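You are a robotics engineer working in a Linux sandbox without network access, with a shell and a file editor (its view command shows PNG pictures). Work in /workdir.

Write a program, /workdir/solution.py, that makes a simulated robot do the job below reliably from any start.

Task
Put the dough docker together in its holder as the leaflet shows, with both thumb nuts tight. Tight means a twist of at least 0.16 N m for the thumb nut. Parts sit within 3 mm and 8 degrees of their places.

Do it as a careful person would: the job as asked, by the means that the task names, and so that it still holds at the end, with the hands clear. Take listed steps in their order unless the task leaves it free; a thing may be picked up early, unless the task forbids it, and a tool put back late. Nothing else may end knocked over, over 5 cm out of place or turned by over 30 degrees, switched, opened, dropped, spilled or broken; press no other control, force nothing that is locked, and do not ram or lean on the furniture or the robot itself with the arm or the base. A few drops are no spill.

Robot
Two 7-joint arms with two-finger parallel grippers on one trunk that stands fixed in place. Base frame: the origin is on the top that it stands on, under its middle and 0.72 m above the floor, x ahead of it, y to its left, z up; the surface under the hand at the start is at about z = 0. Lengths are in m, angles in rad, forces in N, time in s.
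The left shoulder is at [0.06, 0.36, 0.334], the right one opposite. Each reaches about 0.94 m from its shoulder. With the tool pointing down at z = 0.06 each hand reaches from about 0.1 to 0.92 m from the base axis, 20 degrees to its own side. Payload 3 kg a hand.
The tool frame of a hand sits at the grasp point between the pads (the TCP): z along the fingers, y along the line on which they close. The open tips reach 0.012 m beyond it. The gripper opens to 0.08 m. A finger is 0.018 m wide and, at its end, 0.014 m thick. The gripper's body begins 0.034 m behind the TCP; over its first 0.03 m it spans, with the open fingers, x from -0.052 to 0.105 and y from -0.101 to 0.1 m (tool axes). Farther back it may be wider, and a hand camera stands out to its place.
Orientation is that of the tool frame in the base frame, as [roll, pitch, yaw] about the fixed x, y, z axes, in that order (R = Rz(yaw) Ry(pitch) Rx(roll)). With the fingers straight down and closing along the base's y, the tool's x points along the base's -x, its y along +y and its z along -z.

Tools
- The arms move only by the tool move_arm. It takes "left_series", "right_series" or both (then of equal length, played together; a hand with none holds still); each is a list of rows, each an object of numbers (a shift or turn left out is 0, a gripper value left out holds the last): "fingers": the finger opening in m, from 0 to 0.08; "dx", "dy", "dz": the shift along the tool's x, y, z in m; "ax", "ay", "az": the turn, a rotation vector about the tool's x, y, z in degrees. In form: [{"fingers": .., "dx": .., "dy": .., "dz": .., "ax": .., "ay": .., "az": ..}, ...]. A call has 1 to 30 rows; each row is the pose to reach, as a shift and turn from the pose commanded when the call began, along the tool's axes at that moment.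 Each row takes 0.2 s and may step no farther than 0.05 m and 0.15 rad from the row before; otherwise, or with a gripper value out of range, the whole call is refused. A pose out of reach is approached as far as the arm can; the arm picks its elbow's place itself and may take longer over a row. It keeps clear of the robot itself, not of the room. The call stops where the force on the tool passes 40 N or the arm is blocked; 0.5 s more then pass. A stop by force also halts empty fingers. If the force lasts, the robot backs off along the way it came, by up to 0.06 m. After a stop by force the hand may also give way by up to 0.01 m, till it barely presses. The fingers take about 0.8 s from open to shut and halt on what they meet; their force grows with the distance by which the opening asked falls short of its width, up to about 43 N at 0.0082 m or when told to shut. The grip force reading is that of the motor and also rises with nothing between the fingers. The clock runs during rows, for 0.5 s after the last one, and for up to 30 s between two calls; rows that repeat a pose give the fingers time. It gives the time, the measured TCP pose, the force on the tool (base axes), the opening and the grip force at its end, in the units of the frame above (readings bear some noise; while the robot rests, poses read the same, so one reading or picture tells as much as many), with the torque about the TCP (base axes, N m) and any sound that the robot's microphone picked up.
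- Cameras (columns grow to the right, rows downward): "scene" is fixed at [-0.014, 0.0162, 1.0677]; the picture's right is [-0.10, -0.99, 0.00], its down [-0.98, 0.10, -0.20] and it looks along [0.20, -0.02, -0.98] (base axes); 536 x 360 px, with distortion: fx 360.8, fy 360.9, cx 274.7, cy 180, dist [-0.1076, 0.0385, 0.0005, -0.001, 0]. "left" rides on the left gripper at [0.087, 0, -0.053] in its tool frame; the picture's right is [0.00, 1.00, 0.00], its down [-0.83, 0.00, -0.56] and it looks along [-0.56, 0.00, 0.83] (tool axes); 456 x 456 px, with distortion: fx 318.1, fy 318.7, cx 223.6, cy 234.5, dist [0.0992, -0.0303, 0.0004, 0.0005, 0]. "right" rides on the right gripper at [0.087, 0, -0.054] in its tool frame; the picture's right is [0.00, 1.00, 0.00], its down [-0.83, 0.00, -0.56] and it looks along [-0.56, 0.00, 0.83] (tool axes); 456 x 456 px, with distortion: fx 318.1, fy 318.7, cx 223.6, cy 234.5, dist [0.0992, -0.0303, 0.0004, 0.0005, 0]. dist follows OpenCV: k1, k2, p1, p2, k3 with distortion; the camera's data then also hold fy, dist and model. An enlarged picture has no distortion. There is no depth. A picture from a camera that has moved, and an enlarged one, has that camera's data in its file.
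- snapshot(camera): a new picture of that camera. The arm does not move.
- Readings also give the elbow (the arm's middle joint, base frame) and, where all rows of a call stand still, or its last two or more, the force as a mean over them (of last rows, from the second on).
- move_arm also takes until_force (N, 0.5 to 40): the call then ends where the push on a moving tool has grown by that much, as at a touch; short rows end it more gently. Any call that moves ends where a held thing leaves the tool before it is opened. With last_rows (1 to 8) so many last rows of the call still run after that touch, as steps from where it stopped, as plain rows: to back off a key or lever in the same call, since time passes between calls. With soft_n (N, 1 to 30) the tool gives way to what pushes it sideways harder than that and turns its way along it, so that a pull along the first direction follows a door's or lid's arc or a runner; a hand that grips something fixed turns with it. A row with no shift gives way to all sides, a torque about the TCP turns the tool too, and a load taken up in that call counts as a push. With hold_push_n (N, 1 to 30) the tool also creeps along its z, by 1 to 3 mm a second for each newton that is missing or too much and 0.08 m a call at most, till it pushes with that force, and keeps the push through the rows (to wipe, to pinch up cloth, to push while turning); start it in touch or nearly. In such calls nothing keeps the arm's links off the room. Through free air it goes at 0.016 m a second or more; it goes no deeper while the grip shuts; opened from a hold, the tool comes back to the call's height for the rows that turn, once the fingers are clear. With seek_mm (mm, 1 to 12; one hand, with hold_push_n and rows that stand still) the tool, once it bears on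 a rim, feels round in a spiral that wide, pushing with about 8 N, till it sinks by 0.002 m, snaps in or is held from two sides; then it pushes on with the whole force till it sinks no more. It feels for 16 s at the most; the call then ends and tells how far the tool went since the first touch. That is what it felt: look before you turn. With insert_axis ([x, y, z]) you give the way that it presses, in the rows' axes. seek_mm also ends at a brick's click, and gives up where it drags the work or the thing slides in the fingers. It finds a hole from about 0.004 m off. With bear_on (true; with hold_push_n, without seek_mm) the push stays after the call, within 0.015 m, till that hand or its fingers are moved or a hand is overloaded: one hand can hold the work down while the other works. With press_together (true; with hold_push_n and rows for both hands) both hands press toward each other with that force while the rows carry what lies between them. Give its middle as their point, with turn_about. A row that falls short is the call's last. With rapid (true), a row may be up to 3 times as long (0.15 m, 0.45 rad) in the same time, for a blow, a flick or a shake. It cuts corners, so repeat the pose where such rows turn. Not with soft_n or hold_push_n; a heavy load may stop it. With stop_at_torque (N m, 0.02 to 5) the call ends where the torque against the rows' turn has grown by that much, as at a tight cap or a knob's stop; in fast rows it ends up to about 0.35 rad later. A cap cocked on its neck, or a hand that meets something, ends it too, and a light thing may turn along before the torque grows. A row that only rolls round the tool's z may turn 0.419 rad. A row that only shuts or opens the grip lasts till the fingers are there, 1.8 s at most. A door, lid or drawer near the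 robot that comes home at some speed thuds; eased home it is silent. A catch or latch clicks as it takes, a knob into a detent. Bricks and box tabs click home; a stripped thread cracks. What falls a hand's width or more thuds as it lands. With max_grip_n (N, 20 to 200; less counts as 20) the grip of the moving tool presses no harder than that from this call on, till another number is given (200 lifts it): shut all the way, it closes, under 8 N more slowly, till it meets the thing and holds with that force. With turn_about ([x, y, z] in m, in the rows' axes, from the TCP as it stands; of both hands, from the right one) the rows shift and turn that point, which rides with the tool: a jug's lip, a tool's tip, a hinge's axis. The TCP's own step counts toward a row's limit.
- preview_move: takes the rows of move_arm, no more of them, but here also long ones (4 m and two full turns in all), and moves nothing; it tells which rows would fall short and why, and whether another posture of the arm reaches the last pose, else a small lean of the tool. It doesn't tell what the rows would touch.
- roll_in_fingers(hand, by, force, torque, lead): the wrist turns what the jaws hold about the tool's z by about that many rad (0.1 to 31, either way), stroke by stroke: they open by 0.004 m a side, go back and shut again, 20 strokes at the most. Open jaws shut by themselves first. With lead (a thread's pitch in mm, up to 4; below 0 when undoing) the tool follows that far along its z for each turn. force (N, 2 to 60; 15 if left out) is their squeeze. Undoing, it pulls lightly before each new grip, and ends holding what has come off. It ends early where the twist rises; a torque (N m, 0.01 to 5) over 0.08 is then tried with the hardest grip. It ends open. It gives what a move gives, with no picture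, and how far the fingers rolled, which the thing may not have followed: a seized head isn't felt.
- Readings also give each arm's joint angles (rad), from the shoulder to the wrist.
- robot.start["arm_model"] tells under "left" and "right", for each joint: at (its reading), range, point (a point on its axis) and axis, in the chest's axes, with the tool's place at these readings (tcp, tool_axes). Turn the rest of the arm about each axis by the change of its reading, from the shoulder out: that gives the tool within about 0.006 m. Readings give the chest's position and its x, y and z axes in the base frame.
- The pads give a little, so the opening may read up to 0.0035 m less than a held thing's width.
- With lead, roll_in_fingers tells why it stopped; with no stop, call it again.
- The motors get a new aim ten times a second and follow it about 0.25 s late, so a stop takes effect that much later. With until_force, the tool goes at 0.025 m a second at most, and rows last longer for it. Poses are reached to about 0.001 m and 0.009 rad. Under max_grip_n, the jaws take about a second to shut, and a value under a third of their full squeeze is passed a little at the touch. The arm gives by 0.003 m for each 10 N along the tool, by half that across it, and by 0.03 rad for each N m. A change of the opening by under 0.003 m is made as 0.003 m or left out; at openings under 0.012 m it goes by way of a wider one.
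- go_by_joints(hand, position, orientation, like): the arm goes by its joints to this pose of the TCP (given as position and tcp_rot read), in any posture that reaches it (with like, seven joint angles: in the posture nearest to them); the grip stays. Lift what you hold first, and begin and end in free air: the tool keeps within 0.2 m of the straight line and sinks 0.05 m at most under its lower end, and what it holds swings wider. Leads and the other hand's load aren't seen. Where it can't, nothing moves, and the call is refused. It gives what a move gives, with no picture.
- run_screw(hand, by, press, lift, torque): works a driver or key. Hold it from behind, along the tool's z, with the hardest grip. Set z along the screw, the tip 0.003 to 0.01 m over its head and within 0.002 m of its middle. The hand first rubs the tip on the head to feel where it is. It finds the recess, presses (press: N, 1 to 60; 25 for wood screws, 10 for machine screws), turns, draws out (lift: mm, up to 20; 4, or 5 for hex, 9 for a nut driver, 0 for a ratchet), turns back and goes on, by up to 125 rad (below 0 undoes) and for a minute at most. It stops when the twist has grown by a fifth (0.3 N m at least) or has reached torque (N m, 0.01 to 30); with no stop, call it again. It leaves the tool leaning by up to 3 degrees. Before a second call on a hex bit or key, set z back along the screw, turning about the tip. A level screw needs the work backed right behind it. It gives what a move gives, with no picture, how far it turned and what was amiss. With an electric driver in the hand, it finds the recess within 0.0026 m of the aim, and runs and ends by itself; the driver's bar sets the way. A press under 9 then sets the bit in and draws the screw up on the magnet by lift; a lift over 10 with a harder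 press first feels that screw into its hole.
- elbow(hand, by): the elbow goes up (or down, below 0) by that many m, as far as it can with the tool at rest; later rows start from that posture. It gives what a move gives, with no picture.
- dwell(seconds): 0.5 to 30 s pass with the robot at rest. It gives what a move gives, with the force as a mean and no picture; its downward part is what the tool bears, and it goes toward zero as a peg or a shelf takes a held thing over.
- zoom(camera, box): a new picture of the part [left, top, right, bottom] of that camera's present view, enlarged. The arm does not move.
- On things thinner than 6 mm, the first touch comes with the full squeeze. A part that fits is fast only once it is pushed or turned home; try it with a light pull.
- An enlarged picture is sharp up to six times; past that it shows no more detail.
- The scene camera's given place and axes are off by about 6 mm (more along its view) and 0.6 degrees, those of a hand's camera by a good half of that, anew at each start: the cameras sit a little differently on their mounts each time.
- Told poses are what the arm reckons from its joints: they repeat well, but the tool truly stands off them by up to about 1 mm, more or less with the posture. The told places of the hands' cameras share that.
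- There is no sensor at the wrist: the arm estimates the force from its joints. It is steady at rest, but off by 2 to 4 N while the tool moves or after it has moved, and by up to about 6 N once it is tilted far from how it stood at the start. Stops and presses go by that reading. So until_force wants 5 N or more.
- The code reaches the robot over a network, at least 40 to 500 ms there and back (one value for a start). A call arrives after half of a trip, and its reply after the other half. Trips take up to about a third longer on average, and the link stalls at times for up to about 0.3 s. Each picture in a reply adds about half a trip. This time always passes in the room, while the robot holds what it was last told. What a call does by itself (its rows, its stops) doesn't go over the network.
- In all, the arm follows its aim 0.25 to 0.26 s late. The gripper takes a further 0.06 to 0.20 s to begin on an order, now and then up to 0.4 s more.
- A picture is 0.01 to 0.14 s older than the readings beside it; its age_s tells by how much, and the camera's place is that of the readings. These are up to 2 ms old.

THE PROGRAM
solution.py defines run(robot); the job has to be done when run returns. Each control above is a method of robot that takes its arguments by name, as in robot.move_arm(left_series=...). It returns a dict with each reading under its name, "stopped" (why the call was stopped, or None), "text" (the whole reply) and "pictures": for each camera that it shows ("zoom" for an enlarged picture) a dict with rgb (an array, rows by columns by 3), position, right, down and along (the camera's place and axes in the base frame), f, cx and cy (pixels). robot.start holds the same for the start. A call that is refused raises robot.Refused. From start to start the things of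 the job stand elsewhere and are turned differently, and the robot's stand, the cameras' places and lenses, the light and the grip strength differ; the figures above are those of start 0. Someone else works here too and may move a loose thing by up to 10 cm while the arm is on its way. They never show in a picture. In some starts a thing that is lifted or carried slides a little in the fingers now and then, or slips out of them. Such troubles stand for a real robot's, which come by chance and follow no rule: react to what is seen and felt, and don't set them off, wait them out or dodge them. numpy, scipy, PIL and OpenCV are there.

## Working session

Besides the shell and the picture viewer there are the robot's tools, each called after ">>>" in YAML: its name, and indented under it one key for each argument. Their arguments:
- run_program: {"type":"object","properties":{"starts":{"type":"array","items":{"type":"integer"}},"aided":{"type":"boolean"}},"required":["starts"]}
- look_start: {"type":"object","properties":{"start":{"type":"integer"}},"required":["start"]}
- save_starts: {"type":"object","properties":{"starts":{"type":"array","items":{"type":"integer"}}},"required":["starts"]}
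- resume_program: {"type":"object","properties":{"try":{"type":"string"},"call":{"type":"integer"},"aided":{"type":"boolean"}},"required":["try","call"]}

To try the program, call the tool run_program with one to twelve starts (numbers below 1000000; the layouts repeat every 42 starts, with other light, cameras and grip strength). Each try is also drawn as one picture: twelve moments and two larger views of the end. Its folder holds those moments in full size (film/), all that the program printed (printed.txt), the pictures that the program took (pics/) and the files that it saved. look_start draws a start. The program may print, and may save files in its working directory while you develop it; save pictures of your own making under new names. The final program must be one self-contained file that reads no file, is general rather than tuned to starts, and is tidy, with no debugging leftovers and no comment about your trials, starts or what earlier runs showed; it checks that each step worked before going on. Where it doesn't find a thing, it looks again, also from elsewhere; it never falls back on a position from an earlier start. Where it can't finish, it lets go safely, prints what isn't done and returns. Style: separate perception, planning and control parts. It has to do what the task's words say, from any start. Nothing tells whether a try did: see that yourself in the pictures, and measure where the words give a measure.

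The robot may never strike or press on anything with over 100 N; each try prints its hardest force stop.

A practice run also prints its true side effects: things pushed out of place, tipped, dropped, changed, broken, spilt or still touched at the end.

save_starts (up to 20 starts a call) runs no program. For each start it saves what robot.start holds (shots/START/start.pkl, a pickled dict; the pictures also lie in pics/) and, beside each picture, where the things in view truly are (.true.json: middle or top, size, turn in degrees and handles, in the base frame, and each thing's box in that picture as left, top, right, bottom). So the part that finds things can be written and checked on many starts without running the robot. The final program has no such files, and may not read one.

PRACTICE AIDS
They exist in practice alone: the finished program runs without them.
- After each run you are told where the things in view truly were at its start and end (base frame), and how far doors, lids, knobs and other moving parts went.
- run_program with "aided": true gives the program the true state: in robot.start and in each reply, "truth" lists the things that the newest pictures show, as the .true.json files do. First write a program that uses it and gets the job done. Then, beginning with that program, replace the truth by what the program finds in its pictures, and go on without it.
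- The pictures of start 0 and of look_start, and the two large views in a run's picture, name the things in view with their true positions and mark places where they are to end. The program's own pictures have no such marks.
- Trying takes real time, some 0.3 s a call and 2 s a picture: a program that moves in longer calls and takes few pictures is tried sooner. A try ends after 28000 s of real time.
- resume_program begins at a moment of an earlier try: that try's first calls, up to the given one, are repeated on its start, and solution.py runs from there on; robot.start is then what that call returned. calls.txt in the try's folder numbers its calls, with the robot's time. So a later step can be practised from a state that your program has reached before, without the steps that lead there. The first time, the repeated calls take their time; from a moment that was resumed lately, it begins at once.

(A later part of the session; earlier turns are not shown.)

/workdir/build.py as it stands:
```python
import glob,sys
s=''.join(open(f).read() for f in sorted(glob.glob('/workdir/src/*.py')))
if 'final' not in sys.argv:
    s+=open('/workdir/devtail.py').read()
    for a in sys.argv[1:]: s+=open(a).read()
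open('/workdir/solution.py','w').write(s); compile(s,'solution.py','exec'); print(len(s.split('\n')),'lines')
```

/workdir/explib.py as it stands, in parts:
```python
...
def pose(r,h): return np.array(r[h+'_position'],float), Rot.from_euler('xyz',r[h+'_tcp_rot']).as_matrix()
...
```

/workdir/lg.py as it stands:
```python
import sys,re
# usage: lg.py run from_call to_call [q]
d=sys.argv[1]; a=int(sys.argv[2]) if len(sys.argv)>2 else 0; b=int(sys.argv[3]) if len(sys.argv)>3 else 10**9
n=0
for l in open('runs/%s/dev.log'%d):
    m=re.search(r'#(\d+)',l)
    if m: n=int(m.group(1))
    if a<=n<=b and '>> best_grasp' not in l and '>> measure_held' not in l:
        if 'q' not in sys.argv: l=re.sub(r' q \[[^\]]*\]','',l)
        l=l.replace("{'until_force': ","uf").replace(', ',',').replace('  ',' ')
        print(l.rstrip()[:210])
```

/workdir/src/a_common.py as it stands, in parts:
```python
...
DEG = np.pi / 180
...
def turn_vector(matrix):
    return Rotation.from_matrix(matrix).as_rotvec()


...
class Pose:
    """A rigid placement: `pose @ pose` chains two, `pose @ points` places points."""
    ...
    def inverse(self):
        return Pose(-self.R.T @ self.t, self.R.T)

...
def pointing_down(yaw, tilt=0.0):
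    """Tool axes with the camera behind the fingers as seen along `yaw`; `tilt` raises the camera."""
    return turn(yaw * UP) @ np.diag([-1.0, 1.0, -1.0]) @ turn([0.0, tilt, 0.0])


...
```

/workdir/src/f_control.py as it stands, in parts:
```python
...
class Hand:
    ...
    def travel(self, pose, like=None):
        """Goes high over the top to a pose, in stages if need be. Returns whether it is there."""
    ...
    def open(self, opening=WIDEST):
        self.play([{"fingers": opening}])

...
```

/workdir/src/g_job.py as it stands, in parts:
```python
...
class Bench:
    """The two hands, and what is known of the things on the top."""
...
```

```bash
cd /workdir; python3 lg.py 016_start0 67 112 | cut -c1-150; echo ...; python3 lg.py 016_start0 112 400 | grep -E 'best_grasp|>> place|put_down|slide|REFUS|lost|search|stagger' | cut -c1-150
```

```text
 96.7 #67 move r [270.6,14.7,280.3] h-14.8 t-0.5 w79.9 F [0.6,0.1,1.1] Mz 0.18
 98.2 #68 go_b r [153.7,57.5,279.8] h-15.0 t0.0 w79.9 F [-0.2,1.0,1.0] Mz 0.36
 98.2 << best_grasp collar [154.8,58.3,9.0] y0.0 l0.0 -> right [154.8,58.3,13.5] h-15.0 t0.0 cost 0.02
 101.3 #70 move r [155.8,58.4,43.6] h-15.0 t0.1 w37.5 F [-0.3,0.1,0.4] Mz 0.2
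 101.3 #71 fit collar 0.95 [154.3,58.1,9.9] y-1.0 l0.2 d [-0.6,-0.2,0.9]
 103.7 #72 move r [154.2,58.8,13.5] h-15.0 t0.1 w37.5 F [-0.4,-0.1,1.0] Mz 0.28 uf8}
 105.4 #73 move r [153.7,58.0,13.4] h-15.0 t0.1 w24.0 F [0.4,0.8,0.1] Mz 0.22
 107.1 #74 move r [153.1,57.3,208.5] h-15.0 t0.0 w8.1 F [0.1,0.7,0.0] Mz 0.07 stopped in row 5 (right hand): the held thing left the tool; the command
 108.8 #75 go_b r [271.2,20.2,279.8] h-0.4 t0.3 w0.3 F [0.2,0.7,-0.9] Mz 0.19
 108.8 >> lost ['collar']
 110.4 #76 move r [271.3,20.2,279.9] h-0.2 t0.4 w79.9 F [0.3,0.9,-0.6] Mz 0.16
 110.4 << lost
 110.4 << best_grasp collar [134.5,-78.4,9.0] y-0.0 l0.0 -> right [136.4,-78.4,15.3] h-0.0 t14.0 cost 0.75
 118.8 #78 go_b r [202.3,-78.5,279.5] h-0.2 t13.8 w79.9 F [-0.1,1.0,0.8] Mz 0.36
 118.8 << best_grasp collar [134.5,-78.4,9.0] y0.0 l0.0 -> right [136.4,-78.4,15.3] h-0.0 t14.0 cost 0.75
 127.8 #80 move r [142.8,-79.8,45.6] h0.2 t14.1 w45.4 F [-0.2,0.2,0.1] Mz 0.26
 127.8 #81 fit collar 0.94 [134.8,-78.7,9.8] y-0.2 l0.1 d [0.3,-0.3,0.9]
 130.2 #82 move r [137.1,-77.5,16.0] h0.1 t14.1 w37.5 F [-0.1,2.0,1.3] Mz 0.38 uf8}
 132.1 #83 move r [137.2,-78.2,16.1] h0.1 t14.1 w23.5 F [-0.4,1.2,1.7] Mz 0.29
 134.2 #84 move r [202.9,-78.9,279.4] h0.1 t14.3 w22.4 F [0.7,0.2,0.8] Mz 0.23
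 135.9 #85 go_b r [290.7,20.2,279.6] h-0.3 t14.2 w22.4 F [0.1,0.6,0.7] Mz 0.23
 135.9 #86 fit Frame 0.70 [230.6,20.6,164.0] y-0.3 l0.5 d [0.0,0.1,0.0]
 135.9 #87 fit collar 0.80 [287.8,20.1,273.2] y-0.7 l0.3 d [-0.5,-0.1,-0.2]
 135.9 << measure_held [ 1.3 -0.1 6.9] [ 0.241 0.002 -0.97 ]
 137.8 #88 move r [233.1,20.6,194.5] h-0.3 t13.7 w22.4 F [-0.8,1.1,2.0] Mz 0.15
 137.8 #89 fit collar 0.75 [230.6,20.4,188.1] y-0.7 l0.2 d [0.4,-0.1,0.1]
 137.8 << measure_held [ 0.9 -0.3 6.8] [ 0.237 -0.001 -0.972]
 139.1 #90 move r [233.6,20.7,185.2] h-0.3 t13.8 w22.4 F [0.3,1.5,2.1] Mz 0.18
 141.5 #91 move r [232.8,20.7,141.0] h-0.3 t13.8 w22.4 F [-0.8,0.7,1.5] Mz 0.16 uf8}
 142.8 #92 move r [232.8,20.8,140.9] h-0.3 t13.8 w37.5 F [-0.7,0.7,1.8] Mz 0.16  heard: thud
 143.9 #93 move r [250.7,20.7,214.5] h-0.3 t13.7 w79.9 F [0.7,1.5,-0.6] Mz 0.17
 143.9 #94 fit collar 0.71 [230.2,21.2,28.8] y-0.3 l0.2 d [-0.4,0.7,0.9]
 143.9 #94 fit collar 0.70 [230.3,21.2,28.3] y-0.1 l0.2 d [-0.3,0.7,1.8]
 143.9 #94 fit collar 0.71 [230.1,21.2,29.3] y-0.5 l0.2 d [-0.4,0.7,-0.2]
 143.9 << place
 143.9 >> place ['wheel',0.0]
 143.9 << best_grasp wheel [240.1,175.6,9.0] y16.1 l0.0 -> right [241.8,176.6,15.3] h31.1 t14.0 cost 0.51
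 145.9 #95 move r [266.8,21.5,280.2] h-0.3 t13.7 w79.9 F [-1.0,0.4,0.9] Mz 0.28
 148.0 #96 go_b r [298.2,210.9,279.3] h31.2 t14.1 w79.9 F [-2.0,1.3,0.4] Mz 0.21
 148.0 << best_grasp wheel [239.1,174.6,9.0] y16.0 l0.0 -> right [240.8,175.6,15.3] h31.0 t14.0 cost 0.51
 151.7 #98 move r [247.9,180.0,46.8] h30.8 t14.1 w68.9 F [-0.1,1.0,1.5] Mz 0.2
 151.7 #99 fit wheel 0.86 [239.5,174.2,9.8] y15.9 l0.1 d [0.4,-0.4,0.8]
 154.2 #100 move r [240.7,175.0,14.3] h30.8 t14.2 w68.9 F [-0.7,1.4,2.1] Mz 0.09 uf8}
 155.9 #101 move r [240.8,175.0,14.4] h30.8 t14.1 w56.2 F [-0.3,0.4,1.8] Mz 0.1
 157.8 #102 move r [288.8,203.9,242.2] h30.7 t13.6 w43.5 F [-0.6,0.1,1.7] Mz -0.08 stopped in row 7 (right hand): the held thing left the tool; the co
 159.6 #103 go_b r [288.7,35.0,280.5] h14.7 t14.3 w6.7 F [-0.1,0.6,0.6] Mz 0.19
 159.6 >> lost ['wheel']
 161.0 #104 move r [288.4,36.0,280.3] h14.8 t14.2 w79.9 F [-0.2,-0.2,0.1] Mz 0.17
 161.0 << lost
 161.0 << best_grasp wheel [272.9,142.4,9.0] y14.4 l0.0 -> right [271.3,143.4,15.3] h149.4 t14.0 cost 0.63
 166.2 #106 go_b r [214.5,176.8,280.0] h149.5 t14.0 w79.9 F [0.1,1.8,1.1] Mz 0.14
 166.2 << best_grasp wheel [271.4,140.9,9.0] y14.4 l0.0 -> right [269.8,141.9,15.3] h149.4 t14.0 cost 0.65
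 170.3 #108 move r [263.9,146.0,45.3] h149.2 t14.0 w69.1 F [-0.3,0.7,0.4] Mz 0.17
 170.3 #109 fit wheel 0.83 [272.0,142.4,9.7] y14.3 l0.2 d [0.5,1.5,0.7]
 172.8 #110 move r [270.2,144.3,15.3] h149.3 t14.0 w69.1 F [0.0,-0.8,-1.0] Mz 0.35 uf8}
 174.5 #111 move r [270.2,144.1,15.3] h149.3 t14.0 w56.2 F [-0.5,1.4,1.9] Mz 0.26
 176.6 #112 move r [212.1,176.4,280.0] h149.3 t14.0 w56.2 F [-0.1,1.1,-0.8] Mz 0.12
...
 187.9 >> stagger []
 215.1 << stagger
 215.1 >> place ['spacer',0.0]
 215.1 << best_grasp spacer [91.6,58.8,10.0] y-0.0 l0.0 -> right [93.5,58.8,15.3] h-0.0 t14.0 cost 0.94
 221.4 << best_grasp spacer [94.0,59.4,10.0] y-0.0 l0.0 -> right [95.9,59.4,15.3] h-0.0 t14.0 cost 0.82
 241.9 >> place ['wheel',0.2617993877991494]
 241.9 << best_grasp wheel [327.7,140.9,9.0] y26.7 l0.0 -> left [327.7,140.9,13.5] h-48.3 t0.0 cost 0.28
 251.9 << best_grasp wheel [324.9,141.0,9.0] y-2.6 l0.0 -> left [324.9,141.0,13.5] h-47.6 t0.0 cost 0.33
 272.1 >> stagger []
 287.0 << stagger
 287.0 >> place ['spacer',0.0]
 287.0 << best_grasp spacer [371.2,76.0,10.0] y-0.0 l0.0 -> right [371.2,82.5,16.2] h-90.0 t-25.0 cost 2.68
 287.0 >> slide_out []
 316.6 << slide_out True
 316.6 << best_grasp spacer [130.3,139.4,10.0] y0.0 l0.0 -> right [130.3,139.4,13.5] h-15.0 t0.0 cost 0.62
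 328.6 << best_grasp spacer [131.3,140.5,10.0] y0.1 l0.0 -> right [131.3,140.5,13.5] h-15.0 t0.0 cost 0.63
 349.5 >> place ['wheel',0.0]
 349.5 << best_grasp wheel [407.3,-135.6,9.0] y6.0 l0.0 -> right [407.3,-135.6,13.5] h-9.0 t0.0 cost 0.01
 353.0 << best_grasp wheel [406.6,-133.8,9.0] y3.6 l0.0 -> right [406.6,-133.8,13.5] h-11.4 t0.0 cost 0.01
 372.7 >> stagger []
 387.0 << stagger
 387.0 >> place ['spacer',0.0]
 387.0 << best_grasp spacer [369.3,78.0,10.0] y0.0 l0.0 -> right [348.8,90.2,16.2] h-105.0 t-25.0 cost 1.85
 397.5 << best_grasp spacer [368.3,76.8,10.0] y0.0 l0.0 -> right [347.8,89.0,16.2] h-105.0 t-25.0 cost 1.98
 408.1 >> put_down ['spacer']
 426.2 << put_down
 426.2 << best_grasp spacer [344.7,141.5,11.8] y-2.7 l0.4 -> left [344.7,141.5,13.5] h-60.0 t0.0 cost 0.18
 435.4 << best_grasp spacer [344.7,141.5,11.8] y-2.7 l0.4 -> left [344.7,141.5,13.5] h-60.0 t0.0 cost 0.18
 440.8 << best_grasp spacer [407.6,-274.4,10.0] y-0.0 l0.0 -> right [407.6,-274.4,13.5] h-0.0 t0.0 cost 0.13
 449.3 << best_grasp spacer [409.9,-274.6,10.0] y-0.0 l0.0 -> right [409.9,-274.6,13.5] h-0.0 t0.0 cost 0.11
 469.8 >> place ['wheel',0.2617993877991494]
 469.8 << best_grasp wheel [136.9,244.6,9.0] y-1.2 l0.0 -> right [137.3,238.8,15.3] h-16.2 t14.0 cost 1.28
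 472.3 #283 go_by_joints REFUSED it found no way there; nothing moved
 476.0 #287 go_by_joints REFUSED it found no way there; nothing moved
 477.3 << best_grasp wheel [462.0,121.8,9.0] y4.7 l0.0 -> left [462.0,121.8,13.5] h-100.3 t0.0 cost 0.11
 485.6 << best_grasp wheel [462.0,121.3,9.0] y4.5 l0.0 -> left [462.0,121.3,13.5] h-100.5 t0.0 cost 0.11
 506.9 >> stagger []
 520.3 << stagger
 520.3 >> place ['spacer',0.0]
 520.3 << best_grasp spacer [494.8,240.4,10.0] y0.1 l0.0 -> left [494.8,240.4,13.5] h-0.0 t0.0 cost 0.00
 525.2 << best_grasp spacer [496.0,239.5,10.0] y-0.0 l0.0 -> left [496.0,239.5,13.5] h-0.0 t0.0 cost 0.00
 544.7 >> place ['wheel',0.0]
 544.7 << best_grasp wheel [244.8,291.0,9.0] y8.0 l0.0 -> right [244.2,286.2,15.7] h83.0 t-18.0 cost 1.66
 555.9 << best_grasp wheel [242.4,291.5,9.0] y8.1 l0.0 -> right [241.8,286.7,15.7] h83.1 t-18.0 cost 1.72
 562.9 >> put_down ['wheel']
 565.7 #343 go_by_joints REFUSED it found no way there; nothing moved
 567.4 #345 go_by_joints REFUSED it found no way there; nothing moved
```

```bash
cd /workdir; python3 lg.py 016_start0 119 136 | cut -c1-140; echo; python3 lg.py 016_start0 184 194 | cut -c1-140; echo; python3 lg.py 016_start0 281 288 q| cut -c1-200;  python3 lg.py 016_start0 339 348 q| cut -c1-200; grep -n "left the tool" runs/016_start0/calls.txt | head -2 | cut -c1-400
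```

```text
 185.8 #119 move r [233.9,21.3,140.7] h-2.6 t15.8 w55.6 F [-0.6,1.2,1.7] Mz 0.25 uf8}
 186.8 #120 move r [233.9,21.2,140.6] h-2.6 t15.8 w68.6 F [-0.6,1.2,1.8] Mz 0.25  heard: thud
 187.9 #121 move r [255.2,20.5,214.2] h-2.6 t15.7 w79.7 F [-0.4,1.1,1.6] Mz 0.26
 187.9 #122 fit wheel 0.60 [230.2,21.3,40.1] y-11.7 l0.4 d [0.4,0.7,-1.4]
 187.9 #122 fit wheel 0.61 [230.3,21.3,39.3] y-11.7 l0.2 d [0.5,0.7,-0.7]
 187.9 #122 fit wheel 0.61 [230.4,21.3,38.7] y-11.7 l0.1 d [0.6,0.7,0.2]
 187.9 >> stagger []
 190.7 #123 move r [273.4,19.6,280.4] h-2.6 t15.7 w79.7 F [0.2,0.9,0.6] Mz 0.25
 192.6 #124 go_b r [148.7,67.0,279.9] h-0.5 t-12.0 w79.7 F [-1.4,-0.2,0.3] Mz 0.15
 194.4 #125 move r [195.1,65.8,61.8] h-0.3 t-11.8 w51.6 F [-1.2,0.4,-0.8] Mz 0.3
 196.1 #126 move r [199.8,66.7,42.3] h-0.4 t-12.2 w19.7 F [-0.3,0.5,1.4] Mz 0.1 uf8}
 197.8 #127 move r [202.8,51.4,42.0] h-0.4 t-12.3 w0.0 F [0.1,1.0,1.0] Mz 0.13 uf6}
 199.2 #128 move r [193.7,61.6,41.6] h-0.4 t-11.7 w0.0 F [-0.2,-0.9,-0.7] Mz 0.09
 200.7 #129 move r [157.2,62.3,213.8] h-0.4 t-11.7 w0.0 F [-0.4,0.0,-0.3] Mz 0.19
 202.1 #130 move r [157.3,62.4,214.0] h-0.1 t-11.7 w79.7 F [1.9,1.1,-0.7] Mz 0.17
 202.1 #131 fit wheel 0.62 [229.5,20.0,39.6] y-7.2 l0.4 d [-0.3,-0.6,-0.4]
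 202.1 #131 fit wheel 0.62 [230.3,19.7,38.5] y-7.2 l0.3 d [0.6,-0.8,-0.0]
 202.1 #131 fit wheel 0.38 [230.2,19.8,38.5] y-12.8 l0.1 d [0.4,-0.8,0.0]
 205.1 #132 move r [143.7,62.7,280.5] h-0.1 t-11.7 w79.7 F [0.1,0.9,-0.6] Mz 0.04
 206.0 #133 go_b r [146.4,63.6,280.1] h-0.1 t-11.7 w79.7 F [-1.0,-0.9,0.4] Mz 0.16
 207.8 #134 move r [194.1,63.1,61.5] h-0.6 t-12.2 w51.6 F [-0.6,0.2,0.4] Mz 0.17
 209.3 #135 move r [196.9,64.0,42.7] h-0.7 t-12.1 w19.4 F [-0.3,1.6,1.4] Mz 0.34 uf8}
 210.8 #136 move r [203.1,49.8,41.9] h-0.2 t-12.2 w0.0 F [-1.0,0.5,-0.3] Mz 0.14 uf6}

 285.3 #184 move l [151.0,39.5,212.5] h-44.9 t-12.3 w0.0 F [0.6,0.2,0.1] Mz 0.02
 287.0 #185 move l [151.6,39.6,212.6] h-44.8 t-12.2 w79.9 F [0.6,0.3,0.4] Mz -0.03
 287.0 #186 fit wheel 0.62 [229.8,20.3,56.6] y16.3 l0.2 d [0.1,0.5,0.1]
 287.0 #186 fit wheel 0.63 [230.6,19.8,55.5] y16.3 l0.4 d [0.9,0.1,0.5]
 287.0 #186 fit wheel 0.44 [229.9,20.3,56.5] y21.0 l0.2 d [0.2,0.5,-0.0]
 287.0 << stagger
 287.0 << place
 287.0 >> place ['spacer',0.0]
 287.0 << best_grasp spacer [371.2,76.0,10.0] y-0.0 l0.0 -> right [371.2,82.5,16.2] h-90.0 t-25.0 cost 2.68
 287.0 >> slide_out []
 294.8 #187 move l [141.2,50.4,280.0] h-44.7 t-12.3 w79.9 F [1.2,0.5,0.3] Mz -0.04
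 299.7 #188 go_b l [219.9,700.2,480.1] h65.0 t-0.1 w79.9 F [1.5,0.4,-0.1] Mz -0.13
 305.0 #189 go_b r [362.8,226.2,279.4] h-105.0 t-27.9 w79.9 F [0.3,2.2,2.5] Mz 0.07
 307.4 #191 move r [330.5,110.4,55.9] h-105.0 t-28.2 w79.9 F [-0.7,1.0,2.4] Mz 0.1
 307.4 #192 fit spacer 0.93 [371.5,76.8,11.8] y-2.7 l0.4 d [0.3,0.8,1.8]
 310.6 #193 move r [328.4,95.9,24.9] h-105.0 t-28.1 w79.9 F [-0.6,0.7,3.1] Mz 0.21 uf6} stopped in row 9 (right hand): the force on the tool
 313.3 #194 move r [301.5,160.6,23.4] h-105.0 t-28.1 w79.9 F [0.5,2.3,1.1] Mz 0.03

 469.8 #281 fit spacer 0.61 [230.3,21.6,85.5] y-0.4 l0.4 d [0.4,0.6,-0.9]
 469.8 #281 fit spacer 0.60 [230.4,21.6,85.3] y-0.5 l0.4 d [0.5,0.6,0.3]
 469.8 #281 fit spacer 0.61 [230.1,21.6,85.8] y-0.5 l0.4 d [0.3,0.6,-2.1]
 469.8 << place
 469.8 >> place ['wheel',0.2617993877991494]
 469.8 << best_grasp wheel [136.9,244.6,9.0] y-1.2 l0.0 -> right [137.3,238.8,15.3] h-16.2 t14.0 cost 1.28
 472.3 #282 move r [229.9,21.2,280.1] h-0.4 t0.1 w79.4 F [-1.4,0.9,0.0] Mz 0.2 q [1.1,-0.33,0.05,2.56,0.02,0.91,1.14]
 472.3 #283 go_by_joints REFUSED it found no way there; nothing moved
 473.7 #284 go_b r [228.2,71.6,287.1] h-4.6 t2.6 w79.4 F [0.2,0.2,-0.4] Mz 0.3 q [1.1,-0.19,0.08,2.41,0.08,0.93,1.22]
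 474.9 #285 go_b r [222.4,122.7,289.0] h-8.3 t6.0 w79.4 F [-0.6,-0.4,0.7] Mz 0.09 q [1.11,-0.06,0.1,2.26,0.14,0.96,1.28]
 476.0 #286 go_b r [212.8,172.5,286.1] h-12.0 t9.7 w79.4 F [0.2,1.4,0.2] Mz 0.04 q [1.12,0.07,0.13,2.11,0.19,0.98,1.35]
 476.0 #287 go_by_joints REFUSED it found no way there; nothing moved
 477.3 #288 move r [203.5,210.2,281.5] h-15.3 t12.9 w79.4 F [-0.5,0.6,0.2] Mz 0.12 q [1.13,0.18,0.15,1.99,0.24,1.0,1.41]
 477.3 << best_grasp wheel [462.0,121.8,9.0] y4.7 l0.0 -> left [462.0,121.8,13.5] h-100.3 t0.0 cost 0.11
 558.9 #339 fit wheel 0.84 [243.6,290.9,9.7] y8.0 l0.3 d [1.2,-0.5,0.7]
 561.4 #340 move r [243.7,286.3,15.9] h82.9 t-17.9 w68.9 F [-0.7,0.5,0.7] Mz 0.23 q [1.22,0.8,0.08,1.9,0.03,0.14,-0.21] uf8}
 562.9 #341 move r [243.6,286.0,15.6] h82.9 t-17.9 w55.9 F [-0.8,0.5,0.8] Mz 0.23 q [1.22,0.8,0.08,1.9,0.03,0.14,-0.21]
 562.9 >> put_down ['wheel']
 565.7 #342 move r [232.8,200.6,278.9] h82.9 t-17.9 w55.9 F [0.9,-0.5,-0.2] Mz 0.17 q [1.1,0.06,0.17,2.25,0.09,0.53,-0.26]
 565.7 #343 go_by_joints REFUSED it found no way there; nothing moved
 567.4 #344 go_b r [229.8,196.7,279.7] h63.7 t-13.4 w55.9 F [-0.3,0.6,-0.5] Mz 0.2 q [1.12,0.06,0.16,2.21,-0.02,0.64,0.18]
 567.4 #345 go_by_joints REFUSED it found no way there; nothing moved
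 568.5 #346 move r [230.5,196.9,279.7] h60.7 t-13.4 w55.9 F [0.6,1.8,-0.2] Mz 0.36 q [1.12,0.06,0.16,2.21,-0.04,0.64,0.25]
```

```bash
cd /workdir; grep -n ">> fasten" runs/016_start17/dev.log; awk '/>> place \[.plate/,0' runs/016_start17/dev.log | sed -e 's/ q \[[^]]*, \([^],]*\)\]/ q7=\1/' -e 's/, /,/g' | grep -v '>> best\|>> meas' | cut -c1-135 | head -95
```

```text
596: 681.0 >> fasten [1]
719: 850.8 >> fasten [0]
 645.5 >> place ['plate',0.0]
 645.5 << best_grasp plate [360.8,-31.0,9.0] y37.3 l0.0 -> left [371.4,-48.1,15.3] h-142.7 t14.0 cost 1.10
 647.8 #387 move r [279.7,71.3,279.4] h-0.6 t-0.1 w79.9 F [-1.2,0.1,-0.7] Mz -0.06 q7=1.09   
 652.3 #388 go_b r [220.3,-699.7,479.5] h-65.1 t-0.1 w79.9 F [2.4,1.4,0.5] Mz 0.23 q7=-0.0   
 657.3 #389 go_b l [318.7,-88.2,280.0] h-142.8 t13.8 w79.5 F [0.9,-0.4,0.0] Mz 0.02 q7=-1.22   
 657.3 << best_grasp plate [361.9,-31.1,9.0] y37.4 l0.0 -> left [372.5,-48.2,15.3] h-142.6 t14.0 cost 1.12
 660.8 #391 move l [366.8,-52.6,46.0] h-142.6 t14.2 w79.5 F [-0.4,-0.9,0.6] Mz -0.2 q7=-1.08   
 660.8 #392 fit plate 0.94 [361.4,-31.0,9.5] y37.4 l0.2 d [-0.4,0.1,0.4]
 663.7 #393 move l [372.1,-47.9,14.6] h-142.6 t14.2 w79.5 F [0.7,-0.7,0.4] Mz 0.03 q7=-1.05 {'until_force': 8}  
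 666.3 #394 move l [372.0,-48.0,14.5] h-142.6 t14.2 w25.4 F [1.2,-0.7,0.8] Mz 0.03 q7=-1.05   
 668.7 #395 move l [319.7,-88.3,281.3] h-142.6 t14.2 w25.4 F [0.8,-1.3,-1.4] Mz 0.11 q7=-1.21   
 672.2 #396 go_b l [339.1,70.0,280.1] h-0.8 t14.1 w25.4 F [0.6,0.1,0.1] Mz -0.12 q7=0.64   
 672.2 #397 fit Frame 0.65 [279.1,70.7,163.1] y-0.5 l0.7 d [-0.6,-0.3,0.0]
 672.2 #398 fit plate 0.78 [337.7,70.3,274.6] y178.8 l0.2 d [0.5,0.3,-0.5]
 672.2 << measure_held [0.  0.3 5.7] [ 0.246  0.003 -0.969]
 675.0 #399 move l [306.5,70.0,192.8] h0.0 t14.3 w25.4 F [1.0,0.5,0.1] Mz -0.08 q7=0.64   
 675.0 #400 fit plate 0.72 [304.9,70.4,187.2] y179.8 l0.1 d [-0.1,0.0,-0.1]
 675.0 << measure_held [0.1 0.3 5.8] [ 0.248  0.005 -0.969]
 676.7 #401 move l [306.8,71.1,182.7] h-0.4 t14.3 w25.4 F [1.1,-0.6,0.7] Mz 0.0 q7=0.62   
 678.5 #402 move l [306.2,69.3,159.0] h-0.4 t14.3 w25.4 F [0.3,0.0,1.9] Mz -0.18 q7=0.6 {'until_force': 8}  
 679.8 #403 move l [306.3,69.6,159.0] h-0.4 t14.3 w40.3 F [0.3,0.0,2.0] Mz -0.22 q7=0.61   
 681.0 #404 move l [320.6,68.7,213.5] h-0.4 t14.2 w79.9 F [0.3,0.5,-1.3] Mz -0.18 q7=0.64   
 681.0 #405 fit plate 0.73 [304.9,70.0,153.2] y-0.7 l0.3 d [-0.2,-0.5,0.4]
 681.0 #405 fit plate 0.73 [304.8,70.0,153.2] y-0.7 l0.4 d [-0.3,-0.5,-1.1]
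 681.0 #405 fit plate 0.73 [304.9,70.0,153.2] y-0.7 l0.3 d [-0.2,-0.5,1.9]
 681.0 << place 
 681.0 >> fasten [1]
 681.0 << best_grasp nut [248.0,-123.6,16.0] y0.1 l0.0 -> left [248.0,-123.6,17.0] h-0.0 t0.0 cost 0.00
 684.0 #406 move l [337.6,68.9,280.2] h-0.4 t14.2 w79.9 F [-1.0,0.0,-1.3] Mz -0.11 q7=0.66   
 686.5 #407 go_b l [248.6,-123.0,279.8] h0.1 t0.1 w79.9 F [0.3,0.3,0.8] Mz -0.08 q7=1.2   
 686.5 << best_grasp nut [246.7,-123.9,16.0] y0.0 l0.0 -> left [246.7,-123.9,17.0] h-0.0 t0.0 cost 0.00
 691.3 #409 move l [246.6,-124.7,47.4] h-0.1 t-0.1 w37.0 F [1.2,0.1,0.0] Mz -0.01 q7=1.23   
 691.3 #410 fit nut 0.93 [247.0,-123.7,16.5] y3.2 l0.1 d [0.3,0.2,0.5]
 694.2 #411 move l [247.5,-123.7,16.8] h-0.1 t-0.1 w37.0 F [0.4,0.3,0.7] Mz -0.15 q7=1.23 {'until_force': 8}  
 695.9 #412 move l [247.5,-123.7,16.9] h-0.1 t-0.1 w24.8 F [0.3,0.3,0.6] Mz -0.14 q7=1.24   
 698.7 #413 move l [246.9,-124.7,279.8] h-0.1 t-0.1 w24.8 F [0.9,0.1,-1.1] Mz -0.02 q7=1.2   
 700.4 #414 go_b l [318.8,70.4,279.7] h-0.3 t-0.2 w24.8 F [-0.2,-1.2,-0.3] Mz -0.03 q7=0.83   
 700.4 #415 fit Frame 0.74 [278.7,70.6,163.2] y-0.6 l0.1 d [-0.3,-0.1,0.0]
 700.4 #416 fit nut 0.89 [318.3,69.9,279.6] y-1.0 l0.0 d [0.0,-0.5,0.3]
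 700.4 << measure_held [ 0.5 -0.5  0.1] [-0.003 -0.004 -1.   ]
 702.8 #417 move l [330.7,70.2,194.7] h-0.8 t-0.2 w24.8 F [0.1,-0.8,0.7] Mz -0.21 q7=0.8   
 702.8 #418 fit nut 0.89 [330.2,70.8,194.5] y-6.4 l0.0 d [-0.0,1.0,-0.1]
 702.8 << measure_held [0.5 0.6 0.2] [-0.003 -0.004 -1.   ]
 704.4 #419 move l [331.4,69.5,184.3] h-0.8 t-0.2 w24.8 F [0.4,-0.8,0.8] Mz -0.1 q7=0.8   
 706.0 #420 move l [331.3,69.3,175.7] h-0.8 t-0.2 w24.8 F [-0.5,-0.9,0.8] Mz 0.0 q7=0.8 {'until_force': 8} stopped in row 3 (left hand)
 707.2 #421 move l [331.3,69.3,175.6] h-0.8 t-0.2 w38.0 F [-0.3,-1.0,0.4] Mz 0.03 q7=0.8   
 708.2 #422 move l [331.6,70.3,175.6] h-0.8 t-0.2 w38.0 F [-0.2,-0.9,0.3] Mz 0.01 q7=0.8   
 709.7 #423 move l [331.3,70.4,175.6] h53.5 t0.2 w38.0 F [0.2,0.1,0.1] Mz -0.02 q7=1.72   
 709.7 #424 fit nut 0.84 [331.2,70.2,174.9] y-1.6 l0.1 d [0.4,0.1,0.1]
 709.7 #424 fit nut 0.82 [330.8,69.7,175.3] y-2.8 l0.4 d [0.1,-0.4,-1.0]
 709.7 #424 fit nut 0.85 [331.7,70.8,174.3] y-2.7 l0.4 d [1.0,0.7,1.1]
 711.3 #425 move l [331.2,70.2,175.9] h53.0 t0.2 w38.0 F [-0.1,-0.3,0.2] Mz -0.04 q7=1.71   
 713.1 #426 move l [331.2,70.2,175.8] h53.0 t0.2 w25.1 F [0.1,-0.3,0.3] Mz -0.06 q7=1.71   
 716.6 #427 move l [331.0,70.1,174.9] h125.9 t-0.0 w25.1 F [0.2,0.9,3.8] Mz -0.24 q7=-3.18   
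 717.8 #428 move l [331.0,70.0,173.6] h126.0 t-0.1 w36.3 F [0.4,0.3,0.1] Mz -0.19 q7=-3.18   
 721.5 #429 move l [331.5,70.2,174.4] h47.4 t-0.2 w36.3 F [-0.5,-1.5,0.3] Mz -0.08 q7=1.62   
 721.5 #430 fit nut 0.85 [331.1,70.1,174.3] y1.4 l0.0 d [-0.6,-0.7,0.7]
 721.5 #430 fit nut 0.82 [332.0,71.0,173.5] y0.3 l0.6 d [0.2,0.2,1.4]
 721.5 #430 fit nut 0.85 [330.7,69.8,174.6] y-0.5 l0.3 d [-1.0,-1.0,-0.5]
 723.2 #431 move l [330.9,70.3,175.5] h47.3 t0.3 w36.3 F [-0.4,-0.9,0.3] Mz -0.06 q7=1.6   
 724.6 #432 move l [331.2,70.3,175.3] h47.3 t0.3 w25.1 F [-0.2,-0.9,0.4] Mz -0.04 q7=1.6   
 728.0 #433 move l [330.8,70.0,174.6] h126.4 t-0.0 w24.8 F [1.3,-0.3,-0.4] Mz -0.03 q7=-3.18   
 729.3 #434 move l [330.9,70.2,174.6] h126.5 t0.2 w35.6 F [0.3,-0.4,-0.3] Mz -0.01 q7=-3.18   
 732.7 #435 move l [331.0,70.1,173.9] h47.8 t0.1 w35.6 F [0.8,-0.2,-0.3] Mz -0.1 q7=1.61   
 732.7 #436 fit nut 0.86 [330.8,69.7,173.7] y-0.6 l0.2 d [0.1,-0.1,-0.1]
 732.7 #436 fit nut 0.85 [331.2,70.1,173.3] y-2.5 l0.1 d [0.5,0.4,1.0]
 732.7 #436 fit nut 0.85 [330.5,69.4,174.0] y-0.0 l0.4 d [-0.2,-0.4,-1.3]
 734.4 #437 move l [330.0,69.1,174.9] h47.4 t0.1 w35.6 F [1.0,0.4,-1.3] Mz -0.13 q7=1.61   
 735.8 #438 move l [330.5,69.2,174.9] h47.4 t0.1 w25.4 F [0.8,-0.2,-0.7] Mz -0.03 q7=1.61   
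 739.3 #439 move l [331.0,68.9,174.4] h126.2 t-0.1 w25.4 F [2.2,0.3,2.0] Mz 0.2 q7=-3.17   
 740.7 #440 move l [330.1,69.1,172.9] h126.5 t-0.2 w36.3 F [0.4,0.3,0.8] Mz 0.15 q7=-3.17   
 744.1 #441 move l [330.4,69.3,173.2] h47.4 t-0.1 w36.3 F [-0.6,-0.7,-0.6] Mz 0.08 q7=1.62   
 744.1 #442 fit nut 0.85 [331.0,69.5,172.9] y-0.5 l0.2 d [0.2,-0.2,-0.0]
 744.1 #442 fit nut 0.83 [330.5,69.0,173.4] y-1.5 l0.5 d [-0.2,-0.7,-1.1]
 744.1 #442 fit nut 0.84 [331.5,69.9,172.5] y-0.4 l0.2 d [0.7,0.3,1.1]
 745.9 #443 move l [331.7,69.5,174.3] h46.9 t0.4 w36.3 F [-0.6,-1.3,-0.9] Mz -0.02 q7=1.6   
 747.4 #444 move l [331.6,69.6,174.2] h46.9 t0.4 w25.4 F [-0.4,-0.8,-1.0] Mz -0.05 q7=1.6   
 750.8 #445 move l [330.9,69.4,173.6] h126.3 t0.0 w25.1 F [1.2,-0.4,0.4] Mz -0.06 q7=-3.18   
 752.1 #446 move l [330.8,69.4,173.5] h126.5 t0.0 w36.3 F [0.7,-0.5,0.3] Mz -0.05 q7=-3.18   
 755.5 #447 move l [331.0,69.7,172.9] h47.9 t0.1 w36.3 F [1.0,-0.4,-0.1] Mz -0.06 q7=1.62   
 755.5 #448 fit nut 0.87 [331.0,69.4,172.0] y-3.4 l0.2 d [-0.1,-0.1,-0.2]
 755.5 #448 fit nut 0.88 [331.4,69.9,171.5] y-0.0 l0.2 d [0.4,0.4,0.9]
 755.5 #448 fit nut 0.83 [330.5,69.0,172.4] y-2.3 l0.5 d [-0.5,-0.5,-1.3]
 757.1 #449 move l [331.0,69.7,172.9] h47.4 t0.1 w36.3 F [0.9,-0.4,0.2] Mz 0.02 q7=1.61   
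 758.6 #450 move l [331.2,69.6,172.8] h47.4 t0.2 w24.8 F [1.2,-0.5,0.2] Mz 0.05 q7=1.61   
 762.0 #451 move l [331.1,69.7,171.6] h126.0 t-0.1 w24.8 F [0.8,0.7,3.3] Mz -0.08 q7=-3.19   
 763.2 #452 move l [331.0,69.7,170.7] h126.5 t-0.1 w35.6 F [0.9,-0.3,-0.3] Mz -0.03 q7=-3.18   
 766.7 #453 move l [331.8,70.0,171.2] h48.2 t0.0 w35.6 F [-0.4,-0.6,-0.7] Mz -0.04 q7=1.62   
 766.7 #454 fit nut 0.87 [331.2,69.5,171.2] y0.1 l0.1 d [-0.3,-0.4,0.4]
 766.7 #454 fit nut 0.86 [331.8,70.1,170.6] y1.0 l0.4 d [0.4,0.3,1.3]
 766.7 #454 fit nut 0.85 [330.8,69.1,171.5] y-0.5 l0.4 d [-0.6,-0.7,-0.7]
 768.3 #455 move l [330.8,69.4,172.0] h47.8 t0.1 w35.6 F [0.6,-0.1,-1.3] Mz -0.04 q7=1.62   
 769.8 #456 move l [331.0,69.5,171.9] h47.8 t0.1 w25.4 F [0.3,-0.4,-1.2] Mz -0.03 q7=1.62   
 773.2 #457 move l [331.2,69.5,171.2] h126.0 t-0.1 w25.4 F [1.0,-0.1,0.2] Mz -0.11 q7=-3.2   
 774.4 #458 move l [331.2,69.5,171.1] h126.1 t-0.1 w36.3 F [0.6,-0.6,0.3] Mz -0.11 q7=-3.2   
```

```bash
cd /workdir; cat > f.sh <<'E'
sed -e 's/ q \[[^]]*, \([^],]*\)\]/ q7=\1/' -e 's/, /,/g' -e "s/{'until_force': /uf/" -e "s/{'stop_at_torque': /sat/" | grep -v '>> best\|>> meas' | awk '{ if ($3=="fit" && $2==last) next; if ($3=="fit") last=$2; print }' | cut -c1-${1:-135}
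E
awk '/#459/,/>> fasten \[0/' runs/016_start17/dev.log | sh f.sh 160 | tail -32; echo ...; awk '/>> fasten \[0/,0' runs/016_start17/dev.log | sh f.sh 150 | head -52
```

```text
 789.3 #466 fit nut 0.87 [331.5,69.6,169.6] y-1.3 l0.1 d [0.5,-0.2,-0.0]
 791.0 #467 move l [331.9,69.9,170.3] h47.7 t-0.1 w36.0 F [0.2,-0.7,-0.4] Mz 0.0 q7=1.63   
 792.5 #468 move l [331.2,70.2,170.2] h47.8 t0.3 w25.4 F [1.2,-1.8,-0.5] Mz 0.11 q7=1.62   
 795.9 #469 move l [331.3,69.7,169.5] h126.4 t0.0 w25.1 F [0.8,-1.3,0.2] Mz -0.03 q7=-3.2   
 797.1 #470 move l [331.4,69.9,169.4] h126.3 t-0.0 w36.0 F [0.6,-1.3,-0.1] Mz -0.16 q7=-3.2   
 799.0 #471 move l [331.4,69.7,169.4] h-124.8 t0.0 w36.0 F [-0.1,-0.4,1.2] Mz -0.2 q7=-1.34   
 799.0 #472 fit nut 0.88 [331.4,70.7,169.2] y-2.4 l0.2 d [0.6,0.6,0.0]
 800.8 #473 move l [330.8,70.5,169.9] h-125.2 t0.1 w36.0 F [0.4,-0.3,1.3] Mz -0.09 q7=-1.34   
 802.0 #474 move l [331.0,70.4,170.0] h-125.2 t0.1 w25.4 F [1.8,-0.8,1.3] Mz -0.12 q7=-1.34   
 811.6 #475 move l [331.3,70.2,169.8] h-173.9 t-0.1 w24.8 F [0.5,-1.0,0.2] Mz -0.19 q7=-2.16 sat0.24} stopped in row 26 (left hand): the torque grew by the amou
 812.9 #476 move l [331.3,70.3,169.7] h-173.8 t-0.1 w35.6 F [0.8,-0.7,0.1] Mz -0.2 q7=-2.16   
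 814.3 #477 move l [331.5,70.3,169.9] h-123.7 t-0.1 w35.6 F [0.5,0.0,-0.1] Mz -0.04 q7=-1.31   
 814.3 #478 fit nut 0.90 [331.3,70.7,169.4] y-2.3 l0.1 d [0.5,0.6,0.2]
 816.0 #479 move l [331.5,70.3,169.9] h-124.2 t-0.1 w35.6 F [0.2,-0.2,-0.1] Mz -0.03 q7=-1.32   
 817.2 #480 move l [331.1,70.3,170.9] h-124.2 t-0.1 w25.1 F [0.5,-0.3,1.4] Mz -0.04 q7=-1.32   
 824.8 #481 move l [331.4,70.7,170.8] h-174.1 t0.0 w24.8 F [0.8,0.2,0.4] Mz -0.03 q7=-2.17 sat0.3} stopped in row 26 (left hand): the torque grew by the amount 
 826.0 #482 move l [331.4,70.8,170.8] h-174.1 t-0.0 w35.6 F [0.7,0.4,0.1] Mz -0.01 q7=-2.17   
 827.5 #483 move l [331.5,70.8,170.7] h-123.3 t0.0 w35.6 F [-0.4,-1.1,0.6] Mz -0.03 q7=-1.31   
 827.5 #484 fit nut 0.90 [331.1,70.4,169.3] y-1.7 l0.1 d [0.3,0.3,0.1]
 829.1 #485 move l [331.5,70.8,170.7] h-123.7 t-0.0 w35.6 F [-0.7,-0.9,0.4] Mz -0.05 q7=-1.31   
 830.5 #486 move l [331.5,70.8,170.7] h-123.7 t-0.0 w25.4 F [-0.8,-1.0,0.7] Mz -0.03 q7=-1.31   
 834.2 #487 move l [331.3,70.5,170.6] h-144.8 t0.1 w24.8 F [0.5,-0.6,-0.2] Mz -0.07 q7=-1.68 sat0.36} stopped in row 12 (left hand): the torque grew by the amou
 835.4 #488 move l [331.3,70.6,170.6] h-144.8 t0.1 w35.6 F [0.6,-0.9,-0.6] Mz -0.06 q7=-1.68   
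 836.5 #489 move l [331.4,70.6,170.6] h-122.4 t0.0 w35.6 F [-0.4,-0.1,-0.6] Mz 0.0 q7=-1.29   
 836.5 #490 fit nut 0.90 [331.2,70.8,169.2] y-1.5 l0.1 d [0.4,0.7,-0.0]
 838.1 #491 move l [331.4,70.6,170.6] h-122.9 t0.0 w35.6 F [-0.4,-0.1,-0.8] Mz -0.03 q7=-1.3   
 839.4 #492 move l [331.4,70.6,170.5] h-122.9 t0.0 w25.4 F [-0.5,-0.1,-0.6] Mz -0.04 q7=-1.3   
 848.0 #493 move l [331.4,71.1,170.4] h-179.9 t0.2 w25.1 F [-0.1,0.7,-0.2] Mz 0.21 q7=-2.28 sat0.42}  
 849.2 #494 move l [331.4,71.1,170.4] h179.5 t0.2 w36.0 F [0.0,0.1,-0.6] Mz -0.06 q7=-2.29   
 850.8 #495 move l [331.4,71.3,279.5] h179.5 t0.2 w36.0 F [0.1,-0.9,-0.4] Mz -0.09 q7=-2.26   
 850.8 << fasten 
 850.8 >> fasten [0]
...
 850.8 >> fasten [0]
 850.8 << best_grasp nut [86.5,0.6,16.0] y0.1 l0.0 -> right [105.9,-9.7,19.7] h-135.0 t-25.0 cost 2.60
 858.6 #496 go_b l [219.6,699.1,479.2] h64.9 t-0.0 w36.0 F [1.0,0.2,0.1] Mz -0.23 q7=-0.01   
 863.9 #497 go_b r [191.8,76.5,280.0] h-134.9 t-25.2 w79.9 F [0.5,-0.5,0.0] Mz 0.14 q7=-2.79   
 863.9 << best_grasp nut [86.6,1.7,16.0] y0.0 l0.0 -> right [106.0,-8.6,19.7] h-135.0 t-25.0 cost 2.51
 869.9 #499 move r [116.6,1.3,49.1] h-135.0 t-24.8 w79.9 F [-0.2,0.4,0.8] Mz -0.03 q7=-2.78   
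 869.9 #500 fit nut 0.74 [88.2,1.6,17.5] y-0.0 l0.1 d [1.6,-0.1,1.5]
 872.9 #501 move r [108.3,-8.9,19.5] h-135.1 t-25.1 w79.9 F [-0.5,1.8,0.7] Mz 0.1 q7=-2.81 uf8}  
 875.5 #502 move r [108.2,-8.6,19.7] h-135.0 t-25.0 w24.8 F [-0.5,1.6,0.8] Mz 0.08 q7=-2.81   
 875.5 >> put_down ['nut']
 880.0 #503 move r [194.1,76.7,280.6] h-135.1 t-25.1 w24.8 F [-0.7,1.2,-1.1] Mz 0.18 q7=-2.79   
 881.8 #504 go_b r [394.3,-101.0,279.9] h179.8 t-25.1 w24.8 F [-2.0,1.8,-0.4] Mz 0.09 q7=-2.68   
 883.9 #505 move r [286.1,-99.9,49.3] h-180.0 t-24.8 w24.8 F [-1.4,0.9,0.0] Mz -0.15 q7=-2.78   
 886.5 #506 move r [272.4,-99.6,19.6] h-179.9 t-24.8 w24.8 F [-0.5,-0.2,1.3] Mz -0.02 q7=-2.81 uf6} stopped in row 8 (right hand): the force on the to
 887.7 #507 move r [272.3,-99.7,19.6] h-179.9 t-24.8 w37.6 F [-0.8,-0.1,0.8] Mz -0.02 q7=-2.81   
 890.0 #508 move r [392.7,-100.0,279.7] h-179.8 t-24.9 w79.9 F [-1.2,-0.1,-1.4] Mz -0.17 q7=-2.68   
 890.0 << put_down 
 890.0 << best_grasp nut [265.5,-99.6,16.0] y-44.9 l0.0 -> left [265.5,-99.6,17.0] h-0.0 t0.0 cost 0.00
 895.7 #509 go_b r [219.9,-700.2,480.5] h-65.1 t0.0 w79.9 F [1.9,0.6,-0.5] Mz 0.02 q7=0.0   
 897.2 #510 move l [219.7,699.5,480.1] h64.8 t-0.0 w79.5 F [0.6,0.1,-0.1] Mz -0.11 q7=-0.01   
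 902.0 #511 go_b l [265.2,-100.1,279.7] h0.1 t0.0 w79.5 F [1.5,0.3,-0.1] Mz -0.15 q7=1.15   
 902.0 << best_grasp nut [263.1,-99.5,16.0] y0.0 l0.0 -> left [263.1,-99.5,17.0] h-0.0 t0.0 cost 0.00
 906.4 #513 move l [263.4,-98.4,47.5] h0.1 t0.0 w38.0 F [0.1,-0.5,0.7] Mz 0.06 q7=1.18   
 906.4 #514 fit nut 0.93 [263.3,-99.4,16.4] y-0.3 l0.1 d [0.2,0.1,0.4]
 909.2 #515 move l [262.9,-99.4,17.2] h-0.4 t0.0 w38.0 F [1.2,1.0,1.7] Mz -0.19 q7=1.18 uf8}  
 910.9 #516 move l [262.9,-99.3,17.1] h-0.4 t0.0 w24.8 F [1.0,0.7,1.8] Mz -0.18 q7=1.18   
 912.9 #517 move l [263.7,-98.7,279.8] h-0.4 t0.0 w24.8 F [0.3,0.1,-1.0] Mz 0.03 q7=1.14   
 914.5 #518 go_b l [319.0,70.2,279.5] h-0.3 t0.0 w24.8 F [0.1,-0.8,-0.1] Mz 0.0 q7=0.82   
 914.5 #519 fit Frame 0.63 [278.6,70.7,163.1] y-0.7 l0.4 d [-0.1,0.1,-0.0]
 914.5 #520 fit nut 0.88 [318.6,69.6,278.9] y-1.6 l0.2 d [-0.8,-0.6,0.0]
 914.5 << measure_held [ 0.4 -0.6  0.6] [ 0.001 -0.008 -1.   ]
 917.2 #521 move l [278.4,71.1,194.6] h-0.9 t0.0 w24.8 F [0.3,0.3,0.1] Mz -0.05 q7=0.87   
 917.2 #522 fit nut 0.74 [278.8,71.3,194.6] y-4.6 l0.2 d [0.8,0.7,0.7]
 917.2 << measure_held [-0.4  0.2 -0. ] [ 0.    -0.007 -1.   ]
 918.8 #523 move l [278.7,70.8,185.1] h-0.9 t0.0 w24.8 F [-0.9,0.0,0.9] Mz -0.07 q7=0.86   
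 920.6 #524 move l [278.5,70.1,175.8] h-0.9 t-0.0 w24.8 F [-0.1,0.6,1.2] Mz -0.13 q7=0.87 uf8} stopped in row 4 (left hand): the force on the tool cha
 921.8 #525 move l [278.5,70.1,175.8] h-0.8 t0.0 w38.0 F [0.0,0.5,0.8] Mz -0.13 q7=0.87   
 922.9 #526 move l [278.2,70.9,175.5] h-0.8 t0.0 w38.0 F [0.4,-0.4,1.2] Mz -0.09 q7=0.87   
 924.3 #527 move l [278.0,70.7,175.2] h48.8 t-0.1 w38.0 F [0.4,0.2,0.7] Mz -0.18 q7=1.69   
 924.3 #528 fit nut 0.83 [278.9,70.0,175.1] y-5.1 l0.0 d [0.3,-0.7,0.4]
 926.0 #529 move l [278.9,69.7,176.8] h48.4 t-0.1 w38.0 F [0.2,0.7,0.3] Mz -0.15 q7=1.68   
 927.5 #530 move l [278.9,69.8,176.7] h48.4 t-0.1 w25.4 F [0.1,0.8,0.2] Mz -0.14 q7=1.68   
 930.9 #531 move l [279.0,70.3,176.1] h122.6 t-0.1 w25.4 F [1.6,0.8,-0.2] Mz 0.05 q7=-3.02   
 932.1 #532 move l [279.0,70.3,176.0] h122.8 t-0.1 w36.3 F [1.5,0.2,-0.5] Mz 0.06 q7=-3.02   
 935.4 #533 move l [278.9,70.0,175.3] h35.2 t0.0 w36.3 F [0.3,0.0,1.0] Mz -0.12 q7=1.47   
 935.4 #534 fit nut 0.84 [278.6,69.9,174.3] y-2.6 l0.2 d [0.0,0.3,-0.3]
 937.0 #535 move l [278.7,69.9,175.2] h34.7 t0.0 w36.3 F [0.4,0.0,0.9] Mz -0.11 q7=1.46   
 938.5 #536 move l [278.8,69.8,175.3] h34.7 t0.1 w25.4 F [0.7,-0.5,1.0] Mz -0.07 q7=1.46   
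 941.7 #537 move l [279.1,69.9,174.6] h122.0 t0.0 w25.4 F [2.6,0.2,-0.2] Mz -0.28 q7=-3.03   
 942.9 #538 move l [277.9,70.3,174.4] h122.1 t0.0 w36.3 F [1.0,0.6,-0.5] Mz -0.21 q7=-3.02   
 946.2 #539 move l [278.8,70.0,173.8] h35.0 t0.3 w36.3 F [-0.5,-0.6,0.3] Mz -0.19 q7=1.44   
 946.2 #540 fit nut 0.86 [278.9,70.2,173.6] y-0.0 l0.2 d [0.3,0.2,0.1]
```

```bash
cd /workdir; cat > hook_prev.py <<'E'

def run(robot):
    b = Bench(robot); R = b.hands["right"]; L = b.hands["left"]; out = []
    for name, ang, rad, z in (("A", 65, 0.376, 0.48), ("B", 95, 0.42, 0.48), ("C", 20, 0.42, 0.5)):
        L.travel(Pose([0.06 + rad * np.cos(ang * DEG), 0.36 + rad * np.sin(ang * DEG), z], pointing_down(ang * DEG)))
        for h in (-45, 0, 60, 120):
            R.travel(Pose([0.3, 0.05, 0.28], pointing_down(h * DEG)))
            for z in (0.28, 0.015):
                for x in (0.1, 0.15, 0.2, 0.25):
                    way = [Pose([x, 0.1 + 0.012 * i, z], pointing_down(h * DEG)) for i in range(26)]
                    rows = [R.pose.inverse() @ p for p in way]
                    rows = [{k: float(v) for k, v in zip(("dx", "dy", "dz", "ax", "ay", "az"), np.r_[r.t, turn_vector(r.R) / DEG])} for r in rows]
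                    r = robot.preview_move(right_series=rows)
                    out.append((name, h, z, x, r["text"], L.angles))
    _pk.dump(out, open("prev.pkl", "wb"))
E
python3 build.py hook_prev.py
```

```text
1697 lines
```

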